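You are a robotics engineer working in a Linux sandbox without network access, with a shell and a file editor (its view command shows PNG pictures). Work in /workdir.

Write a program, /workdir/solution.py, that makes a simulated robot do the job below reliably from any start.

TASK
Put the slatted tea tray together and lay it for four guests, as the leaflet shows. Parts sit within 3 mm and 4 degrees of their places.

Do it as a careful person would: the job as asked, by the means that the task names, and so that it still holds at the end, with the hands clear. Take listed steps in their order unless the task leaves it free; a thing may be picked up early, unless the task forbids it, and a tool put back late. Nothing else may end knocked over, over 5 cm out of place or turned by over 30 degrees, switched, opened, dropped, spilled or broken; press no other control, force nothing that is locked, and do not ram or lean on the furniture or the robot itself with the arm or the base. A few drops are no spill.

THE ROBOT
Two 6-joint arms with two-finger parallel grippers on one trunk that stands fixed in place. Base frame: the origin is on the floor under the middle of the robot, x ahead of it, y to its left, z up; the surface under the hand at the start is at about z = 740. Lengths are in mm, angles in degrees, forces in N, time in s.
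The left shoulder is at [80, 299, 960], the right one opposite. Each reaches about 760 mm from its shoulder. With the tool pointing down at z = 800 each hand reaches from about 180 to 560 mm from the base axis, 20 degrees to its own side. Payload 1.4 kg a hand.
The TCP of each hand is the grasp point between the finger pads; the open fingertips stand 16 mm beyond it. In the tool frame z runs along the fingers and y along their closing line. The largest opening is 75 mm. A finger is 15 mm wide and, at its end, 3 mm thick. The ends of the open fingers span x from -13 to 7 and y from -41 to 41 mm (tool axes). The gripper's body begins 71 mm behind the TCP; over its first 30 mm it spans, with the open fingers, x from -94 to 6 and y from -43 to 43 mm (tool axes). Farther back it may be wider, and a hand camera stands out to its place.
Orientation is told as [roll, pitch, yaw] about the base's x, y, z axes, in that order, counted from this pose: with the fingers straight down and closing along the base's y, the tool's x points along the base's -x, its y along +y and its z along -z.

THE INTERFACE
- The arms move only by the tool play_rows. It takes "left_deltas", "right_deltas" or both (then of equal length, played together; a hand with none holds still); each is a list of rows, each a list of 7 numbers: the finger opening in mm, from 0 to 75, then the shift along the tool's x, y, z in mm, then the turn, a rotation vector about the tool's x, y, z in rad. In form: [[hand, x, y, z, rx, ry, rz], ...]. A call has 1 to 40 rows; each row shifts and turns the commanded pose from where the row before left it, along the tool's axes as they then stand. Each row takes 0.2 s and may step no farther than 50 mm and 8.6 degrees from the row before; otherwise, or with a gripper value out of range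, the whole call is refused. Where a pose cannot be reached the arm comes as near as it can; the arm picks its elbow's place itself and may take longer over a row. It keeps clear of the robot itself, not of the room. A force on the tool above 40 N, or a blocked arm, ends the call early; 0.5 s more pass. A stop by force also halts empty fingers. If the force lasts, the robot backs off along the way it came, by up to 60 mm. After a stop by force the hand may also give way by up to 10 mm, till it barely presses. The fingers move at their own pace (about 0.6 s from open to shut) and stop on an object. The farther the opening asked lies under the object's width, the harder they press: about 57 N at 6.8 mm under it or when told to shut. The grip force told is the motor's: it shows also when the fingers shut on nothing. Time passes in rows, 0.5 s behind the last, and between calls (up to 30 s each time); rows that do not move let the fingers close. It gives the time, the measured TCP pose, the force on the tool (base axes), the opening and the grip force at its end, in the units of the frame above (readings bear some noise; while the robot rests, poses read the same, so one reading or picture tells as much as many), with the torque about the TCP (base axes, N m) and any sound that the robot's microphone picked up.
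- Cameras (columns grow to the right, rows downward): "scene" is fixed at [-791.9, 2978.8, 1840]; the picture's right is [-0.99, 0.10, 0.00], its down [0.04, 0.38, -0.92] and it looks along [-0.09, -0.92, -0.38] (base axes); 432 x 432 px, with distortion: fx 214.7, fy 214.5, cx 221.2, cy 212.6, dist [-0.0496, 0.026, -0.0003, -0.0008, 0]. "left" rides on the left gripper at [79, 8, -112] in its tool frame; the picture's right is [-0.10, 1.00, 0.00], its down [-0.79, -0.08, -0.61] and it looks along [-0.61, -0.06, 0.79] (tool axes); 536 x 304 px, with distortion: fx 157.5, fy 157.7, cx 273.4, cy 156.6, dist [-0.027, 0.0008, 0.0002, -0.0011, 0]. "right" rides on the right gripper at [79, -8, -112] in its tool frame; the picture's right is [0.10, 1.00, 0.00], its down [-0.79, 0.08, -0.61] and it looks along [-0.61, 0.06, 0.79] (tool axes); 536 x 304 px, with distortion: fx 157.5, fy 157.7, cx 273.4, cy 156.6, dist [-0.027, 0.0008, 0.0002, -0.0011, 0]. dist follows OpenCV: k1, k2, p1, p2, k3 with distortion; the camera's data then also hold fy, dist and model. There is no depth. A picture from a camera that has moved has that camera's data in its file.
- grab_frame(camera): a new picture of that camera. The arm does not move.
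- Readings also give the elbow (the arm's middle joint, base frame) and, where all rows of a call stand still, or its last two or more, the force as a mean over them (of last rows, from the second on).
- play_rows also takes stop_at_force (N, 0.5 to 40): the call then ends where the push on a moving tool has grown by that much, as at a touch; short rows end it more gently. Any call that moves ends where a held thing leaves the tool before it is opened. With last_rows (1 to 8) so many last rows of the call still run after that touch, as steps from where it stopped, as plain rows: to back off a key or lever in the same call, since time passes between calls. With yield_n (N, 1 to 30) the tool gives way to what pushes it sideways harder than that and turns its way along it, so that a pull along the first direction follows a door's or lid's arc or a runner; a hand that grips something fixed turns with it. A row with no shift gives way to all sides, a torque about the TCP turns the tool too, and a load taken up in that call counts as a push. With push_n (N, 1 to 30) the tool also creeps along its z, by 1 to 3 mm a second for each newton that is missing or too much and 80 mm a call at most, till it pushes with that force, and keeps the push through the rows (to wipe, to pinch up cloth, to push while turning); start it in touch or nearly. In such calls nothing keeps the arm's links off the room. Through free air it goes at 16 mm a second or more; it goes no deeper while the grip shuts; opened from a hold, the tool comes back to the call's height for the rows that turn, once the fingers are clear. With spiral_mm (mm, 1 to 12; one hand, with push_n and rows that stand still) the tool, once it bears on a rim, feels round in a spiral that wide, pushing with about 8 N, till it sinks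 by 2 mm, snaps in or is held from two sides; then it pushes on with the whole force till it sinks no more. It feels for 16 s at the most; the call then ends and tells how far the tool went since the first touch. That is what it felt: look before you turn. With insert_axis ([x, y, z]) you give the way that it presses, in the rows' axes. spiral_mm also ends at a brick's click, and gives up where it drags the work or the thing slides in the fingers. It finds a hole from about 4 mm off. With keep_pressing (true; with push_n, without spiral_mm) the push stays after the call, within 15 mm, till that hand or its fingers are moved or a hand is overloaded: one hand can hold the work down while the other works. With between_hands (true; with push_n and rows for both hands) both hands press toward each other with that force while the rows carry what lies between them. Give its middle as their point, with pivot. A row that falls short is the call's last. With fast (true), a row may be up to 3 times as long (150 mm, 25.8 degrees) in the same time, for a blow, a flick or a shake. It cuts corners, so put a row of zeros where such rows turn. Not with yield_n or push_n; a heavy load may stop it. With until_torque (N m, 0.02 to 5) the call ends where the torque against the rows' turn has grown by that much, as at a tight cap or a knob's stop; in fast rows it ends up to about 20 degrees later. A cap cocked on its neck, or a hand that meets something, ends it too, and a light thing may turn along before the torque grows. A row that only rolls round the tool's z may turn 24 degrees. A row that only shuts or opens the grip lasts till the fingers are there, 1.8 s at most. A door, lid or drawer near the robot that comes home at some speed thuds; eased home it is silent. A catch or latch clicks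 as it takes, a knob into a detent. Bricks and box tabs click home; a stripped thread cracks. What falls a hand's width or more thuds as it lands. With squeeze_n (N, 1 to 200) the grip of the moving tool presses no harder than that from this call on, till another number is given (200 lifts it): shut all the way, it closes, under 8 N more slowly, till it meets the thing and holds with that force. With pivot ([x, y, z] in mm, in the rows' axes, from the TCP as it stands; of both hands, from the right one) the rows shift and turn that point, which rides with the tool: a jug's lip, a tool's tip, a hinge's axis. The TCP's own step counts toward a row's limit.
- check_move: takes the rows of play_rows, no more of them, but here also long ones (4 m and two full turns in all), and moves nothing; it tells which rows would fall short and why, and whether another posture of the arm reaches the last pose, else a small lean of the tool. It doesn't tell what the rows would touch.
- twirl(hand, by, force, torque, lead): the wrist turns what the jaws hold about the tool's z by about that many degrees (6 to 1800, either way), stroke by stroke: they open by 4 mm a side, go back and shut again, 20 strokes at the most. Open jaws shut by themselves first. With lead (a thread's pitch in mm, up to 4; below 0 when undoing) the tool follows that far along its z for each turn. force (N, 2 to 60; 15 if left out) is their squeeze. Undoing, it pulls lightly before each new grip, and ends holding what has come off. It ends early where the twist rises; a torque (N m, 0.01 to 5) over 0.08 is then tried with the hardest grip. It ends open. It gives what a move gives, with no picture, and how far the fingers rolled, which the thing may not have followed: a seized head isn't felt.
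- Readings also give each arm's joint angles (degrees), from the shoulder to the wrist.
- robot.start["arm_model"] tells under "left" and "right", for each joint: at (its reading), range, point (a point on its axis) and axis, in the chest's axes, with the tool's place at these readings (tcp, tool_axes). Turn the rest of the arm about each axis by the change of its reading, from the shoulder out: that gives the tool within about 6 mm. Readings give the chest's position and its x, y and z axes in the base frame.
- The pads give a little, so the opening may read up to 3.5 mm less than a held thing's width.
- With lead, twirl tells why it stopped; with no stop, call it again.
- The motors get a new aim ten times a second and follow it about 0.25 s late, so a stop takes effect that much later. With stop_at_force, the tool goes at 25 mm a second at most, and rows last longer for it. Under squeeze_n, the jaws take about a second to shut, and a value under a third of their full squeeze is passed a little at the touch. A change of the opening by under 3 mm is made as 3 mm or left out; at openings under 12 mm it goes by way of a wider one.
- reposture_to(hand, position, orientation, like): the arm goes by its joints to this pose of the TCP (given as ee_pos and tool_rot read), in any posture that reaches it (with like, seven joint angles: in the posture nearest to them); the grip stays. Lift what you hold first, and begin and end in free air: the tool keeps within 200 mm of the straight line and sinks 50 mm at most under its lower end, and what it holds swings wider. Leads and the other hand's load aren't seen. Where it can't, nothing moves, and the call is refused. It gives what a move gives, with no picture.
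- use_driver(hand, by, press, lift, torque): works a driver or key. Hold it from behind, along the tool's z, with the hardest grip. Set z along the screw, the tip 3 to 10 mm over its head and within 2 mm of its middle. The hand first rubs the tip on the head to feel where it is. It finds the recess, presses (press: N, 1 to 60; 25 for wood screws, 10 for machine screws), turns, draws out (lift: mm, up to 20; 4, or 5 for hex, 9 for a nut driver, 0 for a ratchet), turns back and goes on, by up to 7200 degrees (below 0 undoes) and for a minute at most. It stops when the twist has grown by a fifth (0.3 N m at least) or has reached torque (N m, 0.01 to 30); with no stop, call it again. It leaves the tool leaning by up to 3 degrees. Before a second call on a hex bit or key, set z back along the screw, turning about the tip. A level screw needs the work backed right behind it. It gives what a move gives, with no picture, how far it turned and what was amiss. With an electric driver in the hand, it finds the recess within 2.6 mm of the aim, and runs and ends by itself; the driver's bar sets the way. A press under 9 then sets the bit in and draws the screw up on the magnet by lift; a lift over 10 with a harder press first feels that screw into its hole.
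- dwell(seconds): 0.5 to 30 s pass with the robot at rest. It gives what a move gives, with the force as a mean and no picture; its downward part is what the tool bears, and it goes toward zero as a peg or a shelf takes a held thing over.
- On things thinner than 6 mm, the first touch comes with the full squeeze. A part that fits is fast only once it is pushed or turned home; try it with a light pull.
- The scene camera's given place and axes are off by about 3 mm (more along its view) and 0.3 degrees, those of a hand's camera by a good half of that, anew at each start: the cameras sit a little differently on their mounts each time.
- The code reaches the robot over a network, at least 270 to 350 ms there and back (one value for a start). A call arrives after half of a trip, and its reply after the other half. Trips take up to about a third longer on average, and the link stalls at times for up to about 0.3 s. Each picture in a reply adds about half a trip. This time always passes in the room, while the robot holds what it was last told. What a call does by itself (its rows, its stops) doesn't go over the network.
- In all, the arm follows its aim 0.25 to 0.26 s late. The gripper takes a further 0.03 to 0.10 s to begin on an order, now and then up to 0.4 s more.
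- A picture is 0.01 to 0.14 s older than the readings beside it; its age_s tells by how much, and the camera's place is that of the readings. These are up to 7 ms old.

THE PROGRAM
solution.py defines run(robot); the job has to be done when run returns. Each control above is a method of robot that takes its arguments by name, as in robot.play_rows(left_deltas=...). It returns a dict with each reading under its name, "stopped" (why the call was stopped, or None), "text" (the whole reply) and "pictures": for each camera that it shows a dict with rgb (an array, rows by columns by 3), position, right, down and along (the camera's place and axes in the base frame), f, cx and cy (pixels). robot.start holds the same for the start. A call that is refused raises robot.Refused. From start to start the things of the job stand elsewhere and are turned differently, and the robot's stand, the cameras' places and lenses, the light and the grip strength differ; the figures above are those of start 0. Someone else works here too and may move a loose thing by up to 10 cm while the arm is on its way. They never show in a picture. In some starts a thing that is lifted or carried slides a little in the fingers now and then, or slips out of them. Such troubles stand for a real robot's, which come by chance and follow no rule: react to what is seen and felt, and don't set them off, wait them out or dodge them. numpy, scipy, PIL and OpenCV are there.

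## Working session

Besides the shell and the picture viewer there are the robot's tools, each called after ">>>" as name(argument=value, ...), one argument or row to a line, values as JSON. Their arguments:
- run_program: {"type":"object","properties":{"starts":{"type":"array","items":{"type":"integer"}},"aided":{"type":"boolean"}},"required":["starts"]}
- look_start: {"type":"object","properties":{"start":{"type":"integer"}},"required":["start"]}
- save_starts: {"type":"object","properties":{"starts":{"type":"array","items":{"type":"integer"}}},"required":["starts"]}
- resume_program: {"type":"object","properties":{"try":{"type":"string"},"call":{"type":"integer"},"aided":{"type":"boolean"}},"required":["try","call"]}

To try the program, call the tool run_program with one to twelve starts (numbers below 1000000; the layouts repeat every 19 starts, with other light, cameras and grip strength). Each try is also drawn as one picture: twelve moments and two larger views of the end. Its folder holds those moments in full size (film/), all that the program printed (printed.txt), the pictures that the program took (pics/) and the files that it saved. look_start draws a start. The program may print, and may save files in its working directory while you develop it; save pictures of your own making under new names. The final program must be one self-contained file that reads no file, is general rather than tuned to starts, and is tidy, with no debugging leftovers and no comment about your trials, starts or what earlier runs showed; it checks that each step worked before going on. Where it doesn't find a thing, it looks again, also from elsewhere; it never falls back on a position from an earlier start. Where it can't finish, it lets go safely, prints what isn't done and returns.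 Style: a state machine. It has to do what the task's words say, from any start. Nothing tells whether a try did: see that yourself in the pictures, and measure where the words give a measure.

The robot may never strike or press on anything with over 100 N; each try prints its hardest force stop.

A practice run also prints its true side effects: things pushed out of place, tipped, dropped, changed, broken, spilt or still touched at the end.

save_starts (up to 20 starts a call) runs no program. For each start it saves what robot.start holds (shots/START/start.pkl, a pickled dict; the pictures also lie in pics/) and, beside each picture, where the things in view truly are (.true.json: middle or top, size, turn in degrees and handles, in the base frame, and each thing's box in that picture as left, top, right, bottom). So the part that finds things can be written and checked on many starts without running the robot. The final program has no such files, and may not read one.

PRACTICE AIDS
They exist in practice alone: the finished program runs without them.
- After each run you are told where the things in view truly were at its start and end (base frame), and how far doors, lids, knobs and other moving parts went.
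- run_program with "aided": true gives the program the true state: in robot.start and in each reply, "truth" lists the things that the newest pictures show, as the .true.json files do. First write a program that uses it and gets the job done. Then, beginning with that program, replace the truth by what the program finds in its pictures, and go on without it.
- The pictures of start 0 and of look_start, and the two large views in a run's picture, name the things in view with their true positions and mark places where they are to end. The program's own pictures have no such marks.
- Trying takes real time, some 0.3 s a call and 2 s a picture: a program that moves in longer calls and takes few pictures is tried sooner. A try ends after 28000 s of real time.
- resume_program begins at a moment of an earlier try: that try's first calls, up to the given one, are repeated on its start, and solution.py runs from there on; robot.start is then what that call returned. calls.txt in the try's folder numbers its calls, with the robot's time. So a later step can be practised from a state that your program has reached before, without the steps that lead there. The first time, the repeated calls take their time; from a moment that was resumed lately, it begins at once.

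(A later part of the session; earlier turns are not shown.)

```bash
cd /workdir && cat src/f_planner.py
```

```text
# ----------------------------------------------------------------------------------------------------------- planner

FINGERTIP = 16.0
TILTS = (-30, -20, -10, 0, 10, 20, 30, 38, 45, 50, 54, 58, 61)
ALL_ROUND = np.arange(0, 360, 15)
STAGING_COST, TIPS_BACK = 30.0, 27.0
TALLEST = PITCHER.height + SIEVE.height - SIEVE.plug
TRUNK = ((160, 400, 885), (120, 380, 1030))
GUARDED = np.array([(x, y, -71.0) for x in (-94, 6) for y in (-43, 43)] + [(6.5, y, FINGERTIP) for y in (-41, 41)])
GUARD_FRONT = np.array([177] * 4 + [165] * 2)


class Grips:
    """A family of ways to hold a shape, as tool poses in its axes; those of one kind differ only by its symmetry.

    The pads touch the shape at the height `contact`, `depth` above the fingertips. Lifted by `entry` they are clear of it.
    With a skew (twist, roll, shift) the hand comes in at another pose, and the part gives way as the fingers close.
    """

    def __init__(self, shape, width, opening, contact, depth, squeeze, headings, offsets=(0,), skews=((0, 0, 0),),
                 tilts=TILTS, cost=0.0):
        self.width, self.opening, self.release, self.squeeze = width, opening, width + (2 if shape is SLAT else 9), squeeze
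        self.entry, self.least_cost = shape.height - contact + depth + 7, cost
        yaw, tilt, offset, skew = (grid.ravel() for grid in np.meshgrid(headings, tilts, offsets, range(len(skews))))
        twist, roll, shift = np.array(skews, float)[skew].T
        dip = np.maximum(0, depth * np.cos(np.radians(tilt)) + 5.5 * np.abs(np.sin(np.radians(tilt))) - depth)
        spot = flat(0, 0, contact + dip, yaw) @ flat(offset, 0, 0)
        tool = pose(R=turn(1, -tilt) @ DOWN) @ flat(0, 0, depth - FINGERTIP)
        held, approach = spot @ tool, spot @ flat(0, shift, 0, twist) @ pose(R=turn(0, roll)) @ tool
        closed, wide = (np.vstack([Gripper(sign).cloud(gap) for sign in (-1, 1)]) for gap in (width + 9, opening))
        tips = apply(approach, wide[wide[:, 2] > 10])[..., 2].min(1)
        approach = raised(approach, np.where(roll != 0, 0.3 - tips, 0))

        def clear(T, cloud, lifts):
            points = np.vstack([apply(raised(T, lift), cloud) for lift in lifts])
            return shape.distance(points[points[:, 2] < shape.height + 3]).min(initial=9) > 2

        fits = np.array([clear(a, closed, (0, 12, 24)) and clear(b, wide, (0, 12, 24)) for a, b in zip(held, approach)])
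        self.held, self.approach = held[fits], approach[fits]
        self.cost = (cost + 0.35 * np.abs(tilt) + 0.008 * tilt ** 2 + 0.2 * np.abs(offset) + 0.2 * np.maximum(offset, 0)
                     + 0.5 * np.abs(twist) + 0.3 * np.abs(shift))[fits]
        kinds = np.c_[yaw % (shape.period or 1), tilt, offset][fits]
        _, self.samples, self.kind = np.unique(kinds, axis=0, return_index=True, return_inverse=True)

    def start(self, tool, leaning):
        """Where the hand begins its way down to a tool pose."""
        return raised(tool, self.entry + 22 * (leaning > 10))

    def best_of_kind(self, costs):
        best = np.full(len(self.samples), np.inf)
        np.minimum.at(best, self.kind, costs)
        return best[self.kind]


class Pinches:
    """Ways to hold a part that has fallen over: from all round some lines through it, each the y axis of a pose. As the
    tool can lean only so far, the part still leans by `left` when it is set down."""
    least_cost = 50.0

    def __init__(self, shape, width, opening, squeeze, lines):
        self.width, self.opening, self.release, self.squeeze = width, opening, opening, squeeze
        self.entry = 50
        tilt, depth = (grid.ravel() for grid in np.meshgrid(np.arange(0, 360, 9), (4, 9)))
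        held = (lines[:, None] @ pose(R=turn(1, tilt)) @ flat(0, 0, depth - FINGERTIP)).reshape(-1, 4, 4)
        cloud = Gripper(1).cloud(width + 12)
        fits = np.array([shape.distance(apply(T, cloud[cloud[:, 2] > -80])).min() > 2 for T in held])
        self.held = self.approach = held[fits]
        self.left = np.maximum(90 * self.held[:, 2, 1] ** 2, 180 - lean(self.held) - np.where(self.held[:, 2, 0] < 0, 53, 35))
        self.cost = self.least_cost + self.left + 60 * (self.left > TIPS_BACK) + np.tile(9 - depth, len(lines))[fits]

    def start(self, tool, leaning=90):
        """The hand comes in along its fingers, which then sweep no more room than they take up in the end."""
        return tool @ flat(0, 0, -self.entry)


def either_way(*angles):
    return sorted({(base + sign * angle) % 360 for base in (0, 180) for sign in (-1, 1) for angle in angles})


# The first family of each shape is the one to set it in its place with; the others only fetch it from an awkward spot.
GRIPS = {
    PAN: [Grips(PAN, 6, 30, 17, 8, 45, (0, 180), (-16, 0)),
          Grips(PAN, 6, 42, 17, 8, 45, (0, 180), (-16, 0), [(t, 0, 0) for t in (-40, -26, -13, 13, 26, 40)], TILTS[5:], 40)],
    SLAT: [Grips(SLAT, 30, 46, 10, 6, 40, (90, 270), (-60, -30, 0, 25, 50)),
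           Grips(SLAT, 30, 46, 10, 6, 40, (90, 270), (-45, 0, 45), [(0, r, s * r) for r in (-10, 10) for s in (0, -0.45)],
                 (-20, 0, 20), 25),
           Grips(SLAT, 30, 62, 10, 6, 40, (90, 270), (-62, -30, 0), [(t, 0, 0) for t in (-30, -15, 15, 30)], TILTS[3:11], 20),
           Grips(SLAT, 30, 75, 10, 6, 40, (90, 270), (-50, -25, 0), [(t, 0, 0) for t in (-50, -42, 42, 50)], TILTS[6:12], 60)],
    TEAPOT: [Grips(TEAPOT, 57, 75, 20, 10, 25, either_way(0, 15, 30, 40, 48, 55, 62)),
             Grips(TEAPOT, 42, 58, 52, 7, 30, ALL_ROUND, tilts=TILTS[3:], cost=15),
             Grips(TEAPOT, 7.5, 36, 36, 12, 45, (0, 180), (-46,), [(t, 0, 0) for t in (-20, -10, 0, 10, 20)], TILTS[3:], 20)],
    PITCHER: [Grips(PITCHER, 56, 75, 22, 10, 25, either_way(0, 15, 30, 45, 60)),
              Grips(PITCHER, 50, 70, 54, 8, 30, either_way(0, 15, 30, 45, 60), tilts=TILTS[7:], cost=10)],
    SIEVE: [Grips(SIEVE, 58, 75, 24.5, 8, 15, ALL_ROUND)],
    LID: [Grips(LID, 12, 34, 23.5, 6, 18, ALL_ROUND)],
    CUP: [Grips(CUP, 47.5, 75, 30.5, 11, 16, ALL_ROUND),
          Grips(CUP, 47.5, 75, 30.5, 7, 16, ALL_ROUND, tilts=TILTS[8:], cost=10)]}
UPWARDS = pose(R=turn(0, np.array([90, -90])))
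PINCHES = {
    PAN: [],
    SLAT: [Pinches(SLAT, 12, 34, 40, np.vstack([flat(x, y, 6) @ UPWARDS for x in (-9, 9) for y in (-25, 0, 25)]))],
    TEAPOT: [Pinches(TEAPOT, 42, 56, 30, np.vstack([flat(0, 0, z, ALL_ROUND) for z in (56, 59)])),
             Pinches(TEAPOT, 57, 75, 25, np.vstack([flat(0, 0, 20, ALL_ROUND), flat(0, 0, 28.5, ALL_ROUND[::3]) @ UPWARDS[0]]))],
    PITCHER: [Pinches(PITCHER, 56, 75, 25, flat(0, 0, 22, ALL_ROUND))],
    SIEVE: [Pinches(SIEVE, 57, 75, 15, flat(0, 0, 21, ALL_ROUND)), Pinches(SIEVE, 36, 56, 15, flat(0, 0, 7, ALL_ROUND))],
    LID: [Pinches(LID, 42, 64, 15, flat(0, 0, 9, ALL_ROUND)), Pinches(LID, 31, 56, 15, flat(0, 0, 3, ALL_ROUND))],
    CUP: [Pinches(CUP, 47, 75, 16, flat(0, 0, 29, ALL_ROUND)), Pinches(CUP, 43, 70, 16, flat(0, 0, 17, ALL_ROUND))]}


def sole(shape):
    """A sparse grid over the shape's footprint."""
    return np.unique(((shape.skin / 8).round() * 8).clip(shape.skin.min(0), shape.skin.max(0)) * (1, 1, 0), axis=0)


def symmetries(shape):
    return flat(0, 0, 0, np.arange(0, 360, shape.period or 10))


def grown(heights, margin):
    return cv2.dilate(heights, cv2.getStructuringElement(cv2.MORPH_ELLIPSE, (2 * (margin // GRID) + 1,) * 2))


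def trunk_depth(points):
    """How deep the points reach into the room that the robot's trunk may take up."""
    x, y, z = np.moveaxis(points, -1, 0)
    return np.max([np.minimum.reduce([front - x, side - np.abs(y), top - z]) for front, side, top in TRUNK], axis=(0, -1))


def trunk_margin(hand, q):
    """How far the gripper stays out of the zone in which the robot guards its trunk."""
    x, y, z = np.moveaxis(apply(hand.forward(q), GUARDED), -1, 0)
    return np.maximum.reduce([x - GUARD_FRONT, np.abs(y) - 420, z - 897]).min(-1)


class Plan(NamedTuple):
    """How to take a part, and the pose to leave it in: its place, a spot on the table, or none that is known yet."""
    cost: float = np.inf
    hand: Hand = None
    grips: Grips = None
    grip: int = 0
    spot: np.ndarray = None


def cheapest(*plans):
    return min(plans, key=lambda plan: plan.cost)


class Planner:
    """Chooses grips and routes over a height map of the table, from which the part in question is left out.
    While a part is lost, an empty hand keeps over whatever might stand on the table or the tray. For a part that is too
    cramped to be taken otherwise, the margins round other things are cut."""

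    def __init__(self, world, part=None):
        self.world, self.part = world, part
        parts, trunk = relief(other for other in world.known() if part is None or part not in (other, other.parent)), relief(())
        if part is None and not world.frame.lost and any(other.lost for other in world.known() if other.shape is not SLAT):
            parts = np.maximum(parts, TABLE + TALLEST + FRAME.height * (relief([world.frame]) > TABLE))
        for x, y, z in TRUNK:
            rows, columns = cells_under(np.array([(x, -y), (x, y)]), GRID)
            trunk[:rows[0], columns[0]:columns[1]] = z
        cut = int(part is not None and part.cramped)
        leaflet = cv2.resize(world.leaflet(LEAFLET_MARGIN - 12 * cut), parts.shape[::-1], interpolation=cv2.INTER_NEAREST) + TABLE
        self.tops = {margin: np.maximum(leaflet, grown(np.maximum(parts, trunk), margin // (1 + cut))) for margin in (0, 4, 10, 20)}
        self.tops["passing"] = np.maximum(grown(parts, 20) + 18, leaflet)
        self.tops["tall"] = cv2.dilate(np.maximum(trunk, leaflet), np.ones((31, 31))) + 10

    def depths(self, points, *margins):
        """How deep the points reach under the things on the table, when these are grown by each margin."""
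        cells = cells_under(points, GRID)
        return [(self.tops[margin][cells] - points[..., 2]).max(-1) for margin in margins]

    def reach_costs(self, hand, tools):
        """How near each pose takes the arm to the ends of its joints, or to where the robot guards its trunk."""
        q, margin = hand.joints_for(tools)
        above, upper_margin = hand.joints_for(raised(tools, GRIPS[self.part.shape][0].entry + 15))
        margin = np.minimum.reduce([margin, upper_margin + 1, trunk_margin(hand, q) + 2, trunk_margin(hand, above) + 2])
        stretched = np.maximum(0, 38 - np.minimum(q, above)[..., 2])
        return np.where(margin > 3, 0.6 * np.maximum(0, 25 - margin) + 4 * np.maximum(0, 13 - margin) + 8 * stretched, np.inf)

    def costs(self, hand, tools, opening):
        """What speaks against each tool pose: the arm's limits, and things close to the gripper."""
        costs = self.reach_costs(hand, tools)
        near = np.flatnonzero(costs < np.inf)
        cloud = hand.gripper.cloud(opening)
        tips, body = (apply(tools[near], cloud[which]) for which in (cloud[:, 2] > -12, cloud[:, 2] <= -12))
        if self.part.shape is SLAT and opening < GRIPS[SLAT][0].opening:
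            tips[..., 2] += 10 * (tips[..., 2] > TABLE + 25)
        (touch, close, loose), (hit, beside) = self.depths(tips, 0, 4, 10), self.depths(body, 10, 20)
        costs[near] += np.where((touch > 0) | (hit > -4), np.inf,
                                25 * (close > 0) + 6 * (loose > 0) + 2 * np.maximum(0, hit + 12) + 5 * (beside > -10))
        return costs

    def pick_opening(self, grips):
        in_pocket = self.part.shape is SLAT and TABLE + FRAME.ledge_top - 8 < self.part.pose[2, 3] < TABLE + FRAME.height - 3
        return grips.release + 1 if in_pocket and lean(self.part.pose) < 15 else grips.opening

    def pick_costs(self, hand, grips, at, opening):
        costs = self.costs(hand, at @ grips.approach, opening) + grips.cost
        if isinstance(grips, Pinches):
            costs += 80 * np.abs((at @ grips.held)[:, 2, 1]) + 0.2 * (180 - lean(at @ grips.held))
            near = costs < np.inf
            costs[near] += self.costs(hand, grips.start(at @ grips.held[near]), opening) / 2
        elif grips.least_cost:
            swung = apply(at @ grips.approach @ inverse(grips.held), sole(self.part.shape)) * (1, 1, 0) + at[2, 3] * UP
            costs += 40 * (self.depths(swung, 4)[0] > 3)
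        return costs

    def place_costs(self, hand, grips, at):
        """For each grip, the cost of the best way to set the part down at a pose with it."""
        return grips.best_of_kind(self.costs(hand, at @ grips.held, grips.release))

    def picks(self, grips, banned):
        """For each hand, the cost of taking the part with each grip."""
        picks = {hand: self.pick_costs(hand, grips, self.part.resting, self.pick_opening(grips)) for hand in self.world.hands}
        for hand, family, grip in banned:
            picks[hand][grip if family is grips else []] += 60
        return picks

    def plan(self, target, banned=(), direct=True):
        leaning = lean(self.part.pose)
        best = self.plan_upright(target, banned, direct) if leaning < 45 else Plan()
        for grips in PINCHES[self.part.shape] if best.cost == np.inf and leaning > 10 else ():
            best = cheapest(best, *(Plan(costs.min(), hand, grips, costs.argmin()) for hand, costs in self.picks(grips, banned).items()))
        return best

    def plan_upright(self, target, banned, direct):
        families, hands, best = GRIPS[self.part.shape], self.world.hands, Plan()
        main = families[0]
        places = {hand: self.place_costs(hand, main, target) + main.cost + 60 * (lean(main.held) < 149) for hand in hands}
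        onward = min((costs + main.cost).min() for costs in places.values())
        for grips in families:
            if grips.least_cost + STAGING_COST * (grips is not main) > best.cost:
                continue
            picks = self.picks(grips, banned)
            for hand in hands if grips is main and direct else ():
                costs = picks[hand] + places[hand]
                best = cheapest(best, Plan(costs.min(), hand, grips, costs.argmin(), target))
            for hand in hands:
                if picks[hand].min() + STAGING_COST + onward < best.cost:
                    best = cheapest(best, self.staging(hand, grips, picks[hand], places))
        return best

    def free_spots(self):
        """Poses at which the part would stand on bare table, well clear of the others."""
        shape, world = self.part.shape, self.world
        x, y, z = world.cells[::3, ::3][world.work_area()[::3, ::3]].T
        spots = flat(x[:, None], y[:, None], z[:, None], np.arange(0, shape.period or 1, 30)).reshape(-1, 4, 4)
        footprint = apply(spots, sole(shape)[::1 + len(sole(shape)) // 100])
        return spots[(self.depths(footprint, 20)[0] < 1) & world.work_area()[cells_under(footprint, CELL)].all(-1)]

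    def staging(self, hand, grips, picks, places):
        """The best plan that leaves the part on the table, from where some hand can take it on to the target. The spots are
        ranked roughly, by the arms' reach with a few grips, and then tried in full."""
        main, spots, best = GRIPS[self.part.shape][0], self.free_spots(), Plan()
        if not len(spots):
            return best
        rough, onward = np.full(len(spots), np.inf), np.full(len(spots), 5 * STAGING_COST)
        for k in np.argsort(picks)[:6]:
            tools = spots[:, None] @ grips.held[grips.kind == grips.kind[k]][::1 if self.part.shape.period else 3]
            rough = np.minimum(rough, picks[k] + self.reach_costs(hand, tools).min(1))
        for other, costs in places.items():
            costs = costs + main.cost
            for k in np.argsort(costs + 0.01 * np.cos(np.arange(len(costs))))[:6]:
                onward = np.minimum(onward, costs[k] + self.reach_costs(other, spots @ main.held[k]))
        haul = 0.03 * length(spots[:, :2, 3] - self.part.pose[:2, 3])
        rough += onward + haul + STAGING_COST
        for tried, i in enumerate(np.argsort(rough)[:200]):
            if rough[i] >= best.cost or tried > 30 and best.cost < np.inf:
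                break
            there = picks + self.place_costs(hand, grips, spots[i])
            rest = min((self.pick_costs(other, main, spots[i], main.opening) + costs).min() for other, costs in places.items())
            best = cheapest(best, Plan(there.min() + rest + haul[i] + STAGING_COST, hand, grips, there.argmin(), spots[i]))
        return best

    def spot_for(self, hand, opening):
        """A pose on the table for the held part: upright, or so nearly that it tips upright; else lying as it is, but
        where it can be taken better; else as nearly upright as it can be."""
        shape, held, best = self.part.shape, inverse(self.part.local), (np.inf, None)
        spots, fingers = self.free_spots(), apply(held, hand.gripper.cloud(opening))
        if not shape.period == 360:
            spots = (spots[:, None] @ symmetries(shape)[::1 if shape.period else 3]).reshape(-1, 4, 4)
        lefts = np.unique(np.maximum(0, 180 - lean(held) - np.array([61, 53, 45, 35])))
        attitudes, lying = [nudge(np.r_[0, 0, 0, unit(np.cross(held[:3, 2], -UP)) * left]) for left in lefts], pose(R=self.part.pose[:3, :3])
        for attitude in attitudes + [lying]:
            penalty = 100 if attitude is lying else 2 * lean(attitude) + 300 * (lean(attitude) > TIPS_BACK + 3)
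            penalty += 600 * max(0, abs((attitude @ held)[2, 1]) - 0.45)
            if penalty > best[0] or not len(spots):
                continue
            x, y, _ = attitude[:3, :3] @ shape.middle
            lowest = min(apply(attitude, shape.extremes)[:, 2].min(), apply(attitude, fingers)[:, 2].min() - 2)
            poses = spots @ flat(-x, -y, -lowest) @ attitude
            costs = self.costs(hand, poses @ held, opening) + penalty + 0.03 * length(poses[:, :2, 3] - self.part.pose[:2, 3])
            if attitude is lying:
                costs[costs < np.inf] += self.righting_costs(poses[costs < np.inf], lying)
            best = min(best, (costs.min(), poses[costs.argmin()]), key=lambda option: option[0])
        return best[1]

    def righting_costs(self, poses, attitude):
        """The cost of taking a part that lies at each of some poses so that it can be stood up."""
        costs = np.full(len(poses), np.inf)
        for grips, hand in product(PINCHES[self.part.shape], self.world.hands):
            tools = attitude @ grips.held
            own = grips.cost + 80 * np.abs(tools[:, 2, 1]) + np.where((grips.left < TIPS_BACK) & (lean(tools) > 125), 0, np.inf)
            for k in np.argsort(own)[:min(5, (own < np.inf).sum())]:
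                costs = np.minimum(costs, own[k] + self.costs(hand, poses @ grips.held[k], grips.opening))
        return costs

    def turn_for(self, hand, target, opening):
        """The turn of the held part, among those that look alike, with which it is best set down; None if there is none."""
        turns = symmetries(self.part.shape)
        tools = target @ turns @ inverse(self.part.local)
        costs = self.costs(hand, tools, opening) + 0.02 * np.abs(hand.joints_for(tools)[0][:, 5])
        return turns[costs.argmin()] if costs.min() < np.inf else None

    def viewpoint(self, hand, point, height, spin=0.0):
        """The tool pose from which the camera best sees a point from about this height; None if there is none."""
        towards = np.degrees(np.arctan2(*(point - hand.shoulder)[1::-1]))
        tilt, swerve, rise = (grid.ravel() for grid in np.meshgrid(np.arange(-20, 51, 10), (-30, 0, 30), (0, 40, 80)))
        R = turn(2, towards + spin + swerve) @ turn(1, -tilt) @ DOWN
        ray = R @ unit(np.array([-0.3, 0, 1]))
        tools = pose(point + ray * ((height + rise) / ray[:, 2])[:, None] - R @ hand.mount[:3, 3], R)
        clear = self.depths(apply(tools, hand.gripper.cloud(WIDE_OPEN)), 20)[0] < -20
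        costs = np.where(clear & (hand.joints_for(tools)[1] > 15), np.abs(tilt) + np.abs(swerve) + 0.5 * rise, np.inf)
        return tools[costs.argmin()] if costs.min() < np.inf else None

    def route(self, hand, target):
        """Joint readings that lead to a tool pose: up, across as low as is safe for a load that may swing, and down."""
        points = hand.gripper.cloud(hand.opening or hand.width)
        if self.part is not None and self.part.parent is hand:
            load = apply(self.part.local, np.vstack([sole(self.part.shape), self.part.shape.extremes]))
            points = np.vstack([points, load, *apply(pose(R=turn(1, np.array([-15, 15]))), load)])
        end, distance, best = hand.joints_near(target), length(target[:3, 3] - hand.pose[:3, 3]), (np.inf, None)
        share = np.linspace(0, 1, 3 + int(np.abs(end - hand.q).max() / 1.5 + distance / 20))
        direct = hand.pose_at(hand.q + share[:, None] * (end - hand.q))
        allowed = max(-8, trunk_depth(apply(direct[[0, -1]], points)).max() + 2)
        inward = unit((hand.shoulder - direct[:, :3, 3]) * (1, 1, 0)) * np.sin(np.pi * share)[:, None] ** 0.7
        for bow, bearing in ((0, 0), (50, 0), (50, 180), (60, 90), (60, 270), (110, 0), (110, 180), (130, 90), (130, 270)):
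            if 0.5 * bow >= best[0]:
                break
            base, lift = pose(bow * inward @ turn(2, bearing)) @ direct, np.zeros(len(share))
            for _ in range(5):
                way = hand.joints_near(raised(base, lift))
                swept = apply(hand.pose_at(way), points)
                lacking, near = self.depths(swept, "passing", "tall")
                lacking = np.maximum(lacking, 30.0 * ((trunk_margin(hand, way) < 1) | (trunk_depth(swept) > allowed)))
                if lacking.max() < 3:
                    break
                lift = np.maximum(lift, lift + lacking)
                lift = np.minimum(np.maximum.accumulate(lift), np.maximum.accumulate(lift[::-1])[::-1])
            cost = lift.max() + 0.5 * bow + 150 * (near > 0).mean()
            if lacking.max() < 10 and cost < best[0]:
                up, down = (hand.joints_near(raised(base[i], lift[i] * np.linspace(0, 1, 5))) for i in (0, -1))
                best = cost, np.vstack([up[1:], way, down[::-1]])
        if best[1] is None:
            raise Trouble("there is no clear way")
        return best[1]
```

```bash
cd /workdir && cat src/d_arm.py src/z_dev.py
```

```text
# -------------------------------------------------------------------------------------------------------------- arms

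UPPER_ARM, FOREARM, WRIST, ELBOW_BEND = 264.0, 252.24, 74.2, 13.72
TOOL, DOWN = np.array([44.0, 0.0, 166.1]), np.diag([-1.0, 1.0, -1.0])
LOWEST, HIGHEST = np.array([-148, -88, 2, -88, 2, -118.0]), np.array([173, 118, 175, 88, 178, 118.0])
WIDE_OPEN, STRAIGHTEST = 75.0, 37.0
FRICTION = np.array([0.25, 0.75, 0.4, 0.35, 0.35, 0.4])

# Spread of an arm's errors: joint offsets, sag, slack in the gears, the tool's offset, and what wanders with the posture.
ARM_ERRORS = np.r_[[1.2] * 6, [0.4] * 3, [0.15] * 6, [5] * 3, [3] * 3, [1.5] * 3, [0.4] * 3]
OFFSET, WANDER = slice(15, 21), slice(21, 27)


class Trouble(Exception):
    """A step did not go as planned."""


def from_reading(position, angles):
    return pose(position, Rotation.from_euler("xyz", angles, degrees=True).as_matrix() @ DOWN)


def within_limits(q):
    return np.clip(q, LOWEST + 2, HIGHEST - 2)


class Hand:
    """One arm. Its pose is where the tool truly is, as far as the pictures have told."""

    def __init__(self, robot, side):
        self.robot, self.side, self.sign = robot, side, 1 if side == "left" else -1
        self.shoulder = np.array([60.0, 300.0 * self.sign, 960.0])
        self.gripper, self.wood = Gripper(self.sign), WOOD
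        self.errors, self.slack, self.travelled = np.zeros(len(ARM_ERRORS)), np.zeros(6), 0.0
        self.bias, self.friction, self.held_up = np.zeros(6), FRICTION.copy(), False
        self.read(robot.start)
        self.aim, self.command, self.opening = self.forward(self.q), self.q, WIDE_OPEN
        shot = robot.start["pictures"][side]
        axes = Rotation.from_matrix(np.c_[shot["right"], shot["down"], shot["along"]]).as_matrix()
        self.mount = inverse(self.forward(self.q)) @ pose(shot["position"], axes)
        self.mount_doubt = np.diag([2.0, 2.0, 2.0, 0.1, 0.1, 0.1]) ** 2

    # ---- kinematics

    def forward(self, q):
        q, s = np.moveaxis(np.asarray(q, float), -1, 0), self.sign
        a, b = np.radians(q[1]), np.radians(q[1] + q[2] - ELBOW_BEND)
        swing = turn(2, -s * q[0])
        pitch = swing @ turn(1, q[1] + q[2] + q[3] - 180)
        R = pitch @ turn(0, s * (q[4] - 90)) @ turn(2, s * q[5]) @ DOWN
        out, up = 20 + UPPER_ARM * np.sin(a) + FOREARM * np.sin(b), UPPER_ARM * np.cos(a) + FOREARM * np.cos(b)
        wrist = self.shoulder + swing[..., 0] * out[..., None] + UP * up[..., None] - WRIST * pitch[..., 2]
        return pose(wrist + R @ TOOL, R)

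    def backward(self, T):
        """Joint angles for a pose, or for the nearest one if it is too far, and their margin to the arm's limits."""
        s, R = self.sign, T[..., :3, :3]
        W = T[..., :3, 3] - R @ TOOL - self.shoulder
        swing = np.degrees(np.arctan2(W[..., 1], W[..., 0]))
        M = turn(2, -swing) @ R @ DOWN
        pitch, roll = np.arctan2(M[..., 0, 2], M[..., 2, 2]), -np.arcsin(np.clip(M[..., 1, 2], -1, 1))
        out, up = length(W[..., :2]) + WRIST * np.sin(pitch) - 20, W[..., 2] + WRIST * np.cos(pitch)
        span = np.hypot(out, up)
        bend = np.arccos(np.clip((span ** 2 - UPPER_ARM ** 2 - FOREARM ** 2) / (2 * UPPER_ARM * FOREARM), -1, 0.985))
        lift = np.arctan2(out, up) - np.arctan2(FOREARM * np.sin(bend), UPPER_ARM + FOREARM * np.cos(bend))
        lift, bend, pitch, roll, spin = np.degrees([lift, bend, pitch, roll, np.arctan2(M[..., 1, 0], M[..., 1, 1])])
        q = np.stack([-s * swing, lift, bend + ELBOW_BEND, pitch + 180 - lift - bend - ELBOW_BEND, 90 + s * roll, s * spin], -1)
        limits = np.minimum(q - LOWEST, HIGHEST - q).min(-1)
        return q, np.minimum(np.minimum(UPPER_ARM + FOREARM - span, limits), (length(W[..., :2]) - 90) / 3)

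    def joint_errors(self, q):
        """How the true joint angles differ from the read ones, per unit of each error."""
        hand = -0.4 * np.sin(np.radians(q[..., 1] + q[..., 2] + q[..., 3] - 180))
        elbow = hand + np.sin(np.radians(q[..., 1] + q[..., 2] - ELBOW_BEND))
        load = np.stack([elbow + 1.5 * np.sin(np.radians(q[..., 1])) - 1.5, elbow - 1, hand], -1)
        table = np.zeros(q.shape + (15,))
        table[..., :6], table[..., 9:] = np.eye(6), np.diag(self.slack)
        table[..., [1, 2, 3], [6, 7, 8]] = load
        return table

    def offset(self):
        return nudge(self.errors[OFFSET] + self.errors[WANDER])

    def pose_at(self, q):
        return self.forward(q + self.joint_errors(q) @ self.errors[:15]) @ self.offset()

    def joints_for(self, T):
        """The readings at which the tool truly has this pose, and the margin to the arm's limits."""
        true, margin = self.backward(T @ inverse(self.offset()))
        q = true - self.joint_errors(true) @ self.errors[:15]
        q = true - self.joint_errors(q) @ self.errors[:15]
        return q, np.minimum(margin, self.backward(self.forward(q))[1])

    def joints_near(self, T):
        """Readings for a pose. A straight elbow reads forces that are not there, so the tool rather leans outward about its tip."""
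        at, tilt = T[..., :3, 3], np.zeros(T.shape[:-2])
        outward = turn(2, np.degrees(np.arctan2(at[..., 1] - self.shoulder[1], at[..., 0] - self.shoulder[0])))

        def leaning(angle):
            return self.joints_for(pose(at, outward @ turn(1, -angle) @ outward.swapaxes(-1, -2) @ T[..., :3, :3]))[0]

        for step in 16 / 2 ** np.arange(9) if leaning(tilt)[..., 2].min() < STRAIGHTEST else ():
            q = leaning(tilt + step)
            tilt = tilt + step * ((q[..., 2] < STRAIGHTEST) & (q[..., 3] > LOWEST[3] + 3))
        return within_limits(leaning(tilt))

    @property
    def pose(self):
        return self.pose_at(self.q)

    @property
    def camera(self):
        return self.pose @ self.mount

    def sensitivity(self):
        """How the tool moves, in its own axes, per unit of each error."""
        here = self.pose
        joints = np.array([difference(here, T) for T in self.pose_at(self.q + 0.01 * np.eye(6))]).T * 100
        return np.hstack([joints @ self.joint_errors(self.q), np.eye(6), np.eye(6)])

    # ---- motion

    def read(self, reply):
        self.q = self.backward(from_reading(reply[self.side + "_ee_pos"], reply[self.side + "_tool_rot"]))[0]
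        self.width, self.force = reply[self.side + "_grip_width"], np.array(reply[self.side + "_force"])

    def passed(self, waypoints):
        """Follow the slack in the gears along the joint angles that the arm went through."""
        for step in np.diff(waypoints, axis=0):
            self.slack = np.clip(self.slack + step / 0.15, -1, 1)
            self.travelled += length(step)

    def anchor(self, q):
        """Make the commanded pose known again by sending the arm, joint by joint, to these readings."""
        q, before = within_limits(q), self.q
        T = self.forward(q)
        position, angles = T[:3, 3].round(1), Rotation.from_matrix(T[:3, :3] @ DOWN).as_euler("xyz", degrees=True).round(1)
        try:
            reply = self.robot.reposture_to(hand=self.side, position=position.tolist(), orientation=angles.tolist(),
                                            like=np.insert(q, 2, 0).tolist())
            self.read(reply)
            arrived = not reply["stopped"] and np.abs(self.q - q).max() < 4
        except self.robot.Refused:
            arrived = False
        self.aim, self.command = (from_reading(position, angles), q) if arrived else (self.forward(self.q), self.q)
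        self.passed([before, self.q])

    def rows(self, commands):
        """Rows that lead through joint commands, rounded as the robot rounds them."""
        for T in self.forward(commands):
            step = difference(self.aim, T)
            for left in range(int(max(length(step[:3]) / 45, length(step[3:]) / 8)) + 1, 0, -1):
                step = difference(self.aim, T) / left
                shift, twist = step[:3].round(1), np.radians(step[3:]).round(3)
                self.aim = self.aim @ nudge(np.r_[shift, np.degrees(twist)])
                yield [float(self.opening), *shift.tolist(), *twist.tolist()]

    def play(self, commands, **options):
        """Play joint commands; a stop loses the commanded pose."""
        rows = list(self.rows(commands))
        self.command = commands[-1]
        for first in range(0, len(rows), 40):
            try:
                reply = self.robot.play_rows(**{self.side + "_deltas": rows[first:first + 40]}, **options)
                self.read(reply)
                stopped = reply["stopped"] or "out of reach" in reply["text"] and "a pose was out of reach"
            except self.robot.Refused as refusal:
                stopped = refusal
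            if not stopped and first + 40 >= len(rows) and length(self.forward(self.q)[:3, 3] - self.aim[:3, 3]) > 32:
                stopped = "it rests far from its aim"
            if stopped:
                self.anchor(self.q)
                raise Trouble(f"the {self.side} arm was stopped: {stopped}")

    def follow(self, waypoints, speed=150.0, learn=True):
        """Go through joint readings, leading each joint by what it lags behind in its direction of travel. A nearly
        straight elbow has to move slowly, or the forearm swings past its aim."""
        way = np.vstack([self.q, within_limits(waypoints)])
        poses = self.forward(way)
        steps = np.array([difference(a, b) for a, b in zip(poses, poses[1:])])
        elbow = np.abs(np.diff(90 / (np.maximum(way[:, 2] - ELBOW_BEND, 5) + 3)))
        spans = np.maximum.reduce([length(steps[:, :3]) / speed, length(steps[:, 3:]) / min(speed / 4, 30), elbow])
        time = np.r_[0, np.cumsum(spans + 1e-6)]
        ticks = np.linspace(0, time[-1], int(time[-1] / 0.2) + 2)
        way = np.stack([np.interp(ticks, time, joint) for joint in way.T], -1)
        commands, direction, mark, lag = [], np.zeros(6), way[0], self.q - self.command
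        for q in way[1:]:
            moving = np.abs(q - mark) > 0.05
            direction, mark = np.where(moving, np.sign(q - mark), direction), np.where(moving, q, mark)
            lag = np.where(direction == 0, lag, self.bias - direction * self.friction)
            commands.append(q - lag)
        self.play(commands + commands[-1:])
        self.passed([*way[:-1], self.q])
        self.held_up = self.forward(self.q)[2, 3] - poses[-1, 2, 3] > 8 and poses[-1, 2, 3] < poses[:, 2, 3].max()
        if learn and not self.held_up:
            surprise = (self.q - way[-1]) * (direction != 0) / max(1, np.abs(self.q - way[-1]).max())
            self.bias = (self.bias + np.where(np.abs(way - way[0]).max(0) > 5, 0.5, 0.4) * surprise).clip(-1.5, 1.5)
            self.friction = (self.friction - 0.2 * surprise * direction).clip(0.4 * FRICTION, 1.8 * FRICTION)

    def shift(self, T, speed=50.0, learn=True):
        """Move the tool straight to a pose near by."""
        here = self.pose
        step = difference(here, T)
        self.follow(self.joints_near(here @ nudge(np.outer((0.25, 0.5, 0.75, 1), step))), speed, learn)

    def rise(self, height, speed=70.0):
        self.shift(raised(self.pose, height), speed)

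    def back_off(self, height):
        """Rise after trouble, and make sure of the commanded pose. A stretched arm is drawn in by its joints."""
        if self.q[2] > 45:
            self.rise(height, 40)
            self.anchor(self.command)
        else:
            inward = unit((self.shoulder - self.pose[:3, 3]) * (1, 1, 0))
            self.anchor(self.joints_near(pose(height * (UP + 0.15 * inward)) @ self.pose))

    def fingers(self, opening, **options):
        self.opening = opening
        self.play([self.command] * 3, **options)

    def picture(self, shot=None):
        """Take a picture; while the fingers are wide open, their outline tells where the camera sits."""
        picture = Picture(shot or self.robot.grab_frame(camera=self.side)["pictures"][self.side], self.wood)
        self.wood = picture.wood
        if self.width > WIDE_OPEN - 0.7 and self.mount_doubt[0, 0] > 0.015:
            guess = inverse(self.mount)
            sighting, = align(picture, [(self.gripper, guess)], self.mount_doubt + np.diag([1, 1, 1, 0, 0, 0]))
            if sighting.agreement > 0.6:
                doubt = np.linalg.inv(sighting.information) + np.diag([0.2, 0.2, 0.2, 0.1, 0.1, 0.1]) ** 2
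                gain = self.mount_doubt @ np.linalg.inv(self.mount_doubt + doubt)
                self.mount = inverse(guess @ nudge(gain @ difference(guess, sighting.fitted)))
                self.mount_doubt -= gain @ self.mount_doubt
        picture.mask(self.gripper, self.width, self.mount)
        return picture



# ---- dev hooks
import pickle, time as _time, traceback, builtins
_trace=[]
def print(*a):
    if not _trace: _trace.append(open('trace.txt','w'))
    builtins.print(*a,file=_trace[0],flush=True)
    if str(a[0]).startswith(('SUMMARY','Traceback')): builtins.print(*a)
np.set_printoptions(linewidth=220, suppress=True, precision=1)
_NAME={'clay teapot':TEAPOT,'clay teapot lid':LID,'tasting cup':CUP,'tea pitcher':PITCHER,'tea sieve':SIEVE,'slat':SLAT,'drip pan':PAN,'tea tray frame':FRAME}
import resource
def _mem(): return resource.getrusage(0).ru_maxrss//1024
class _Rec:
    def __init__(s,robot): s.r=robot;s.Refused=robot.Refused;s.start=robot.start;s.log=[];s.n=0;s.truth=robot.start.get('truth');s.t=0
    def __getattr__(s,name):
        def call(**k):
            try: o=getattr(s.r,name)(**k)
            except s.Refused as e: s.log.append((name,k,str(e)));print('   REFUSED',name,e);raise
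            s.n+=1;s.t=o.get('time',s.t)
            if name=='grab_frame': s.truth=o.get('truth')
            s.log.append((name,k,{a:({c:{x:y for x,y in p.items() if x!='rgb'} for c,p in b.items()} if a=='pictures' else b) for a,b in o.items()}))
            extra=[l for l in o['text'].split('\n') if not l.startswith(('time','left_','right_','chest')) and 'joints allow' not in l and 'stops so far' not in l] if name!='grab_frame' else []
            if extra: print('   TEXT',s.n,extra)
            return o
        return call
def _truth_of(rec,part,ref=None):
    ts=[t for t in rec.truth or [] if _NAME.get(t['name']) is part.shape]
    if not ts or part.local is None: return None
    t=min(ts,key=lambda t:length(np.array(t['centre'][:2])-part.pose[:2,3]))
    return t if length(np.array(t['centre'][:2])-part.pose[:2,3])<35 else None
def _rel(rec,job):
    p,st=job.part,job.stop
    if p is None or p.local is None: return ''
    s=''
    if st is not None and (st.base is None or st.base.local is not None) and length((off:=inverse(st.pose)@p.pose)[:2,3])<30:
        s=f" est {off[:3,3]} yaw {wrap(heading(off),p.shape.period or 1e-9):.1f} lean {lean(off):.1f}"
        t,b=_truth_of(rec,p),st.base and _truth_of(rec,st.base)
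        if t and b:
            by=b['yaw']+(180 if st.base.shape is FRAME and abs(wrap(b['yaw']-heading(st.base.pose)))>90 else 0)
            o=inverse(flat(*b['centre'][:2],b['centre'][2]-st.base.shape.height/2,by)@st.place)@flat(*t['centre'][:2],t['centre'][2]-p.shape.height/2,t['yaw'])
            s+=f" TRUE {o[:3,3]} yaw {wrap(heading(o),p.shape.period or 1e-9):.1f} tilt {t.get('tilt')}"
    if job.hand and job.grip is not None and p.parent is not job.hand:
        if job._state in('reach','grasp'): s+=f" grasp {difference(job.hand.pose,job.grasp_pose())}"
    if p.parent is job.hand: s+=f" inhand {difference(job.grips.held[job.grip],inverse(p.local))}"
    if job._state in('reach','grasp','recover','search','check') and (t:=_truth_of(rec,p)): s+=f" M{p.middle} L{lean(p.pose):.0f} T{t['centre']} {t['yaw']} {t['tilt']}"
    return s
def run(robot):
    if not all(k in robot.start.get('pictures',{}) for k in('left','right')):
        pics={k:(o:=robot.grab_frame(camera=k))['pictures'][k] for k in('left','right')};robot.start={**robot.start,**o,'pictures':pics}
    rec=_Rec(robot);job=Job(rec);job._state='';job._tr=job._n=0;looks=[];look=job.world.look
    def logged(hand,shot=None,fallen=None):
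        t0=_time.time();pic=look(hand,shot,fallen);W=job.world;p=job.part
        looks.append(dict(n=0 if shot else rec.n,side=hand.side,state=job._state,cam=hand.camera,mount=hand.mount,width=hand.width,truth=rec.truth,parts=[(q.shape.name,q.pose,q.in_view,q.lost) for q in W.known()]))
        sg=getattr(p,'sighting',None)
        print(f"   {looks[-1]['n']:4d} {hand.side[0]} see {sum(q.in_view for q in W.parts):2d}{'F' if W.frame.in_view else ' '}",'' if p is None else f"{'P%.2f'%sg.agreement if p.in_view else '--'}",[q.shape.name for q in W.known() if q.lost] or '',_rel(rec,job))
        return pic
    job.world.look=logged
    for name in 'survey choose confirm search reach grasp carry put_aside set_aside set_down let_go check inspect finish recover give_up feel_in'.split():
        def wrapped(f=getattr(job,name),name=name):
            job._state=name;info='';job._n+=1;job._tr+=name=='recover'
            if name=='reach':
                G=job.grips.held[job.grip];info=f"{job.goal.name} {job.hand.side} fam {(GRIPS[job.part.shape]+[None]*5+PINCHES[job.part.shape]).index(job.grips)} at {job.part.pose[:3,3]} lean {lean(job.part.pose):.0f} tilt {180-lean(job.part.pose@G):.0f} to {job.stop and (job.stop.name,job.stop.pose[:2,3])}"
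            if name in('carry','check'): info=f'width {job.hand.width}'
            if name not in('choose','let_go'): print(f'{rec.t:6.0f}s {name} {info}')
            m0=_mem();r=f()
            if _mem()>m0+25: print('   MEM',name,m0,'->',_mem())
            return r
        wrapped.__name__=name;setattr(job,name,wrapped)
    if 'DEV' in globals(): DEV(job,rec)
    try: job.run()
    except Exception: print(traceback.format_exc())
    finally:
        pickle.dump(dict(log=rec.log,looks=looks,start={k:v for k,v in robot.start.items() if k!='pictures'},bare=job.world.bare,white=job.world.white),open('log.pkl','wb'))
        print('SUMMARY',f'troubles {job._tr} states {job._n} mem {_mem()}',[(g.name,g.tries) for g in job.goals if g.tries!=1],'undone',[g.name for g in job.goals if not g.done])
```

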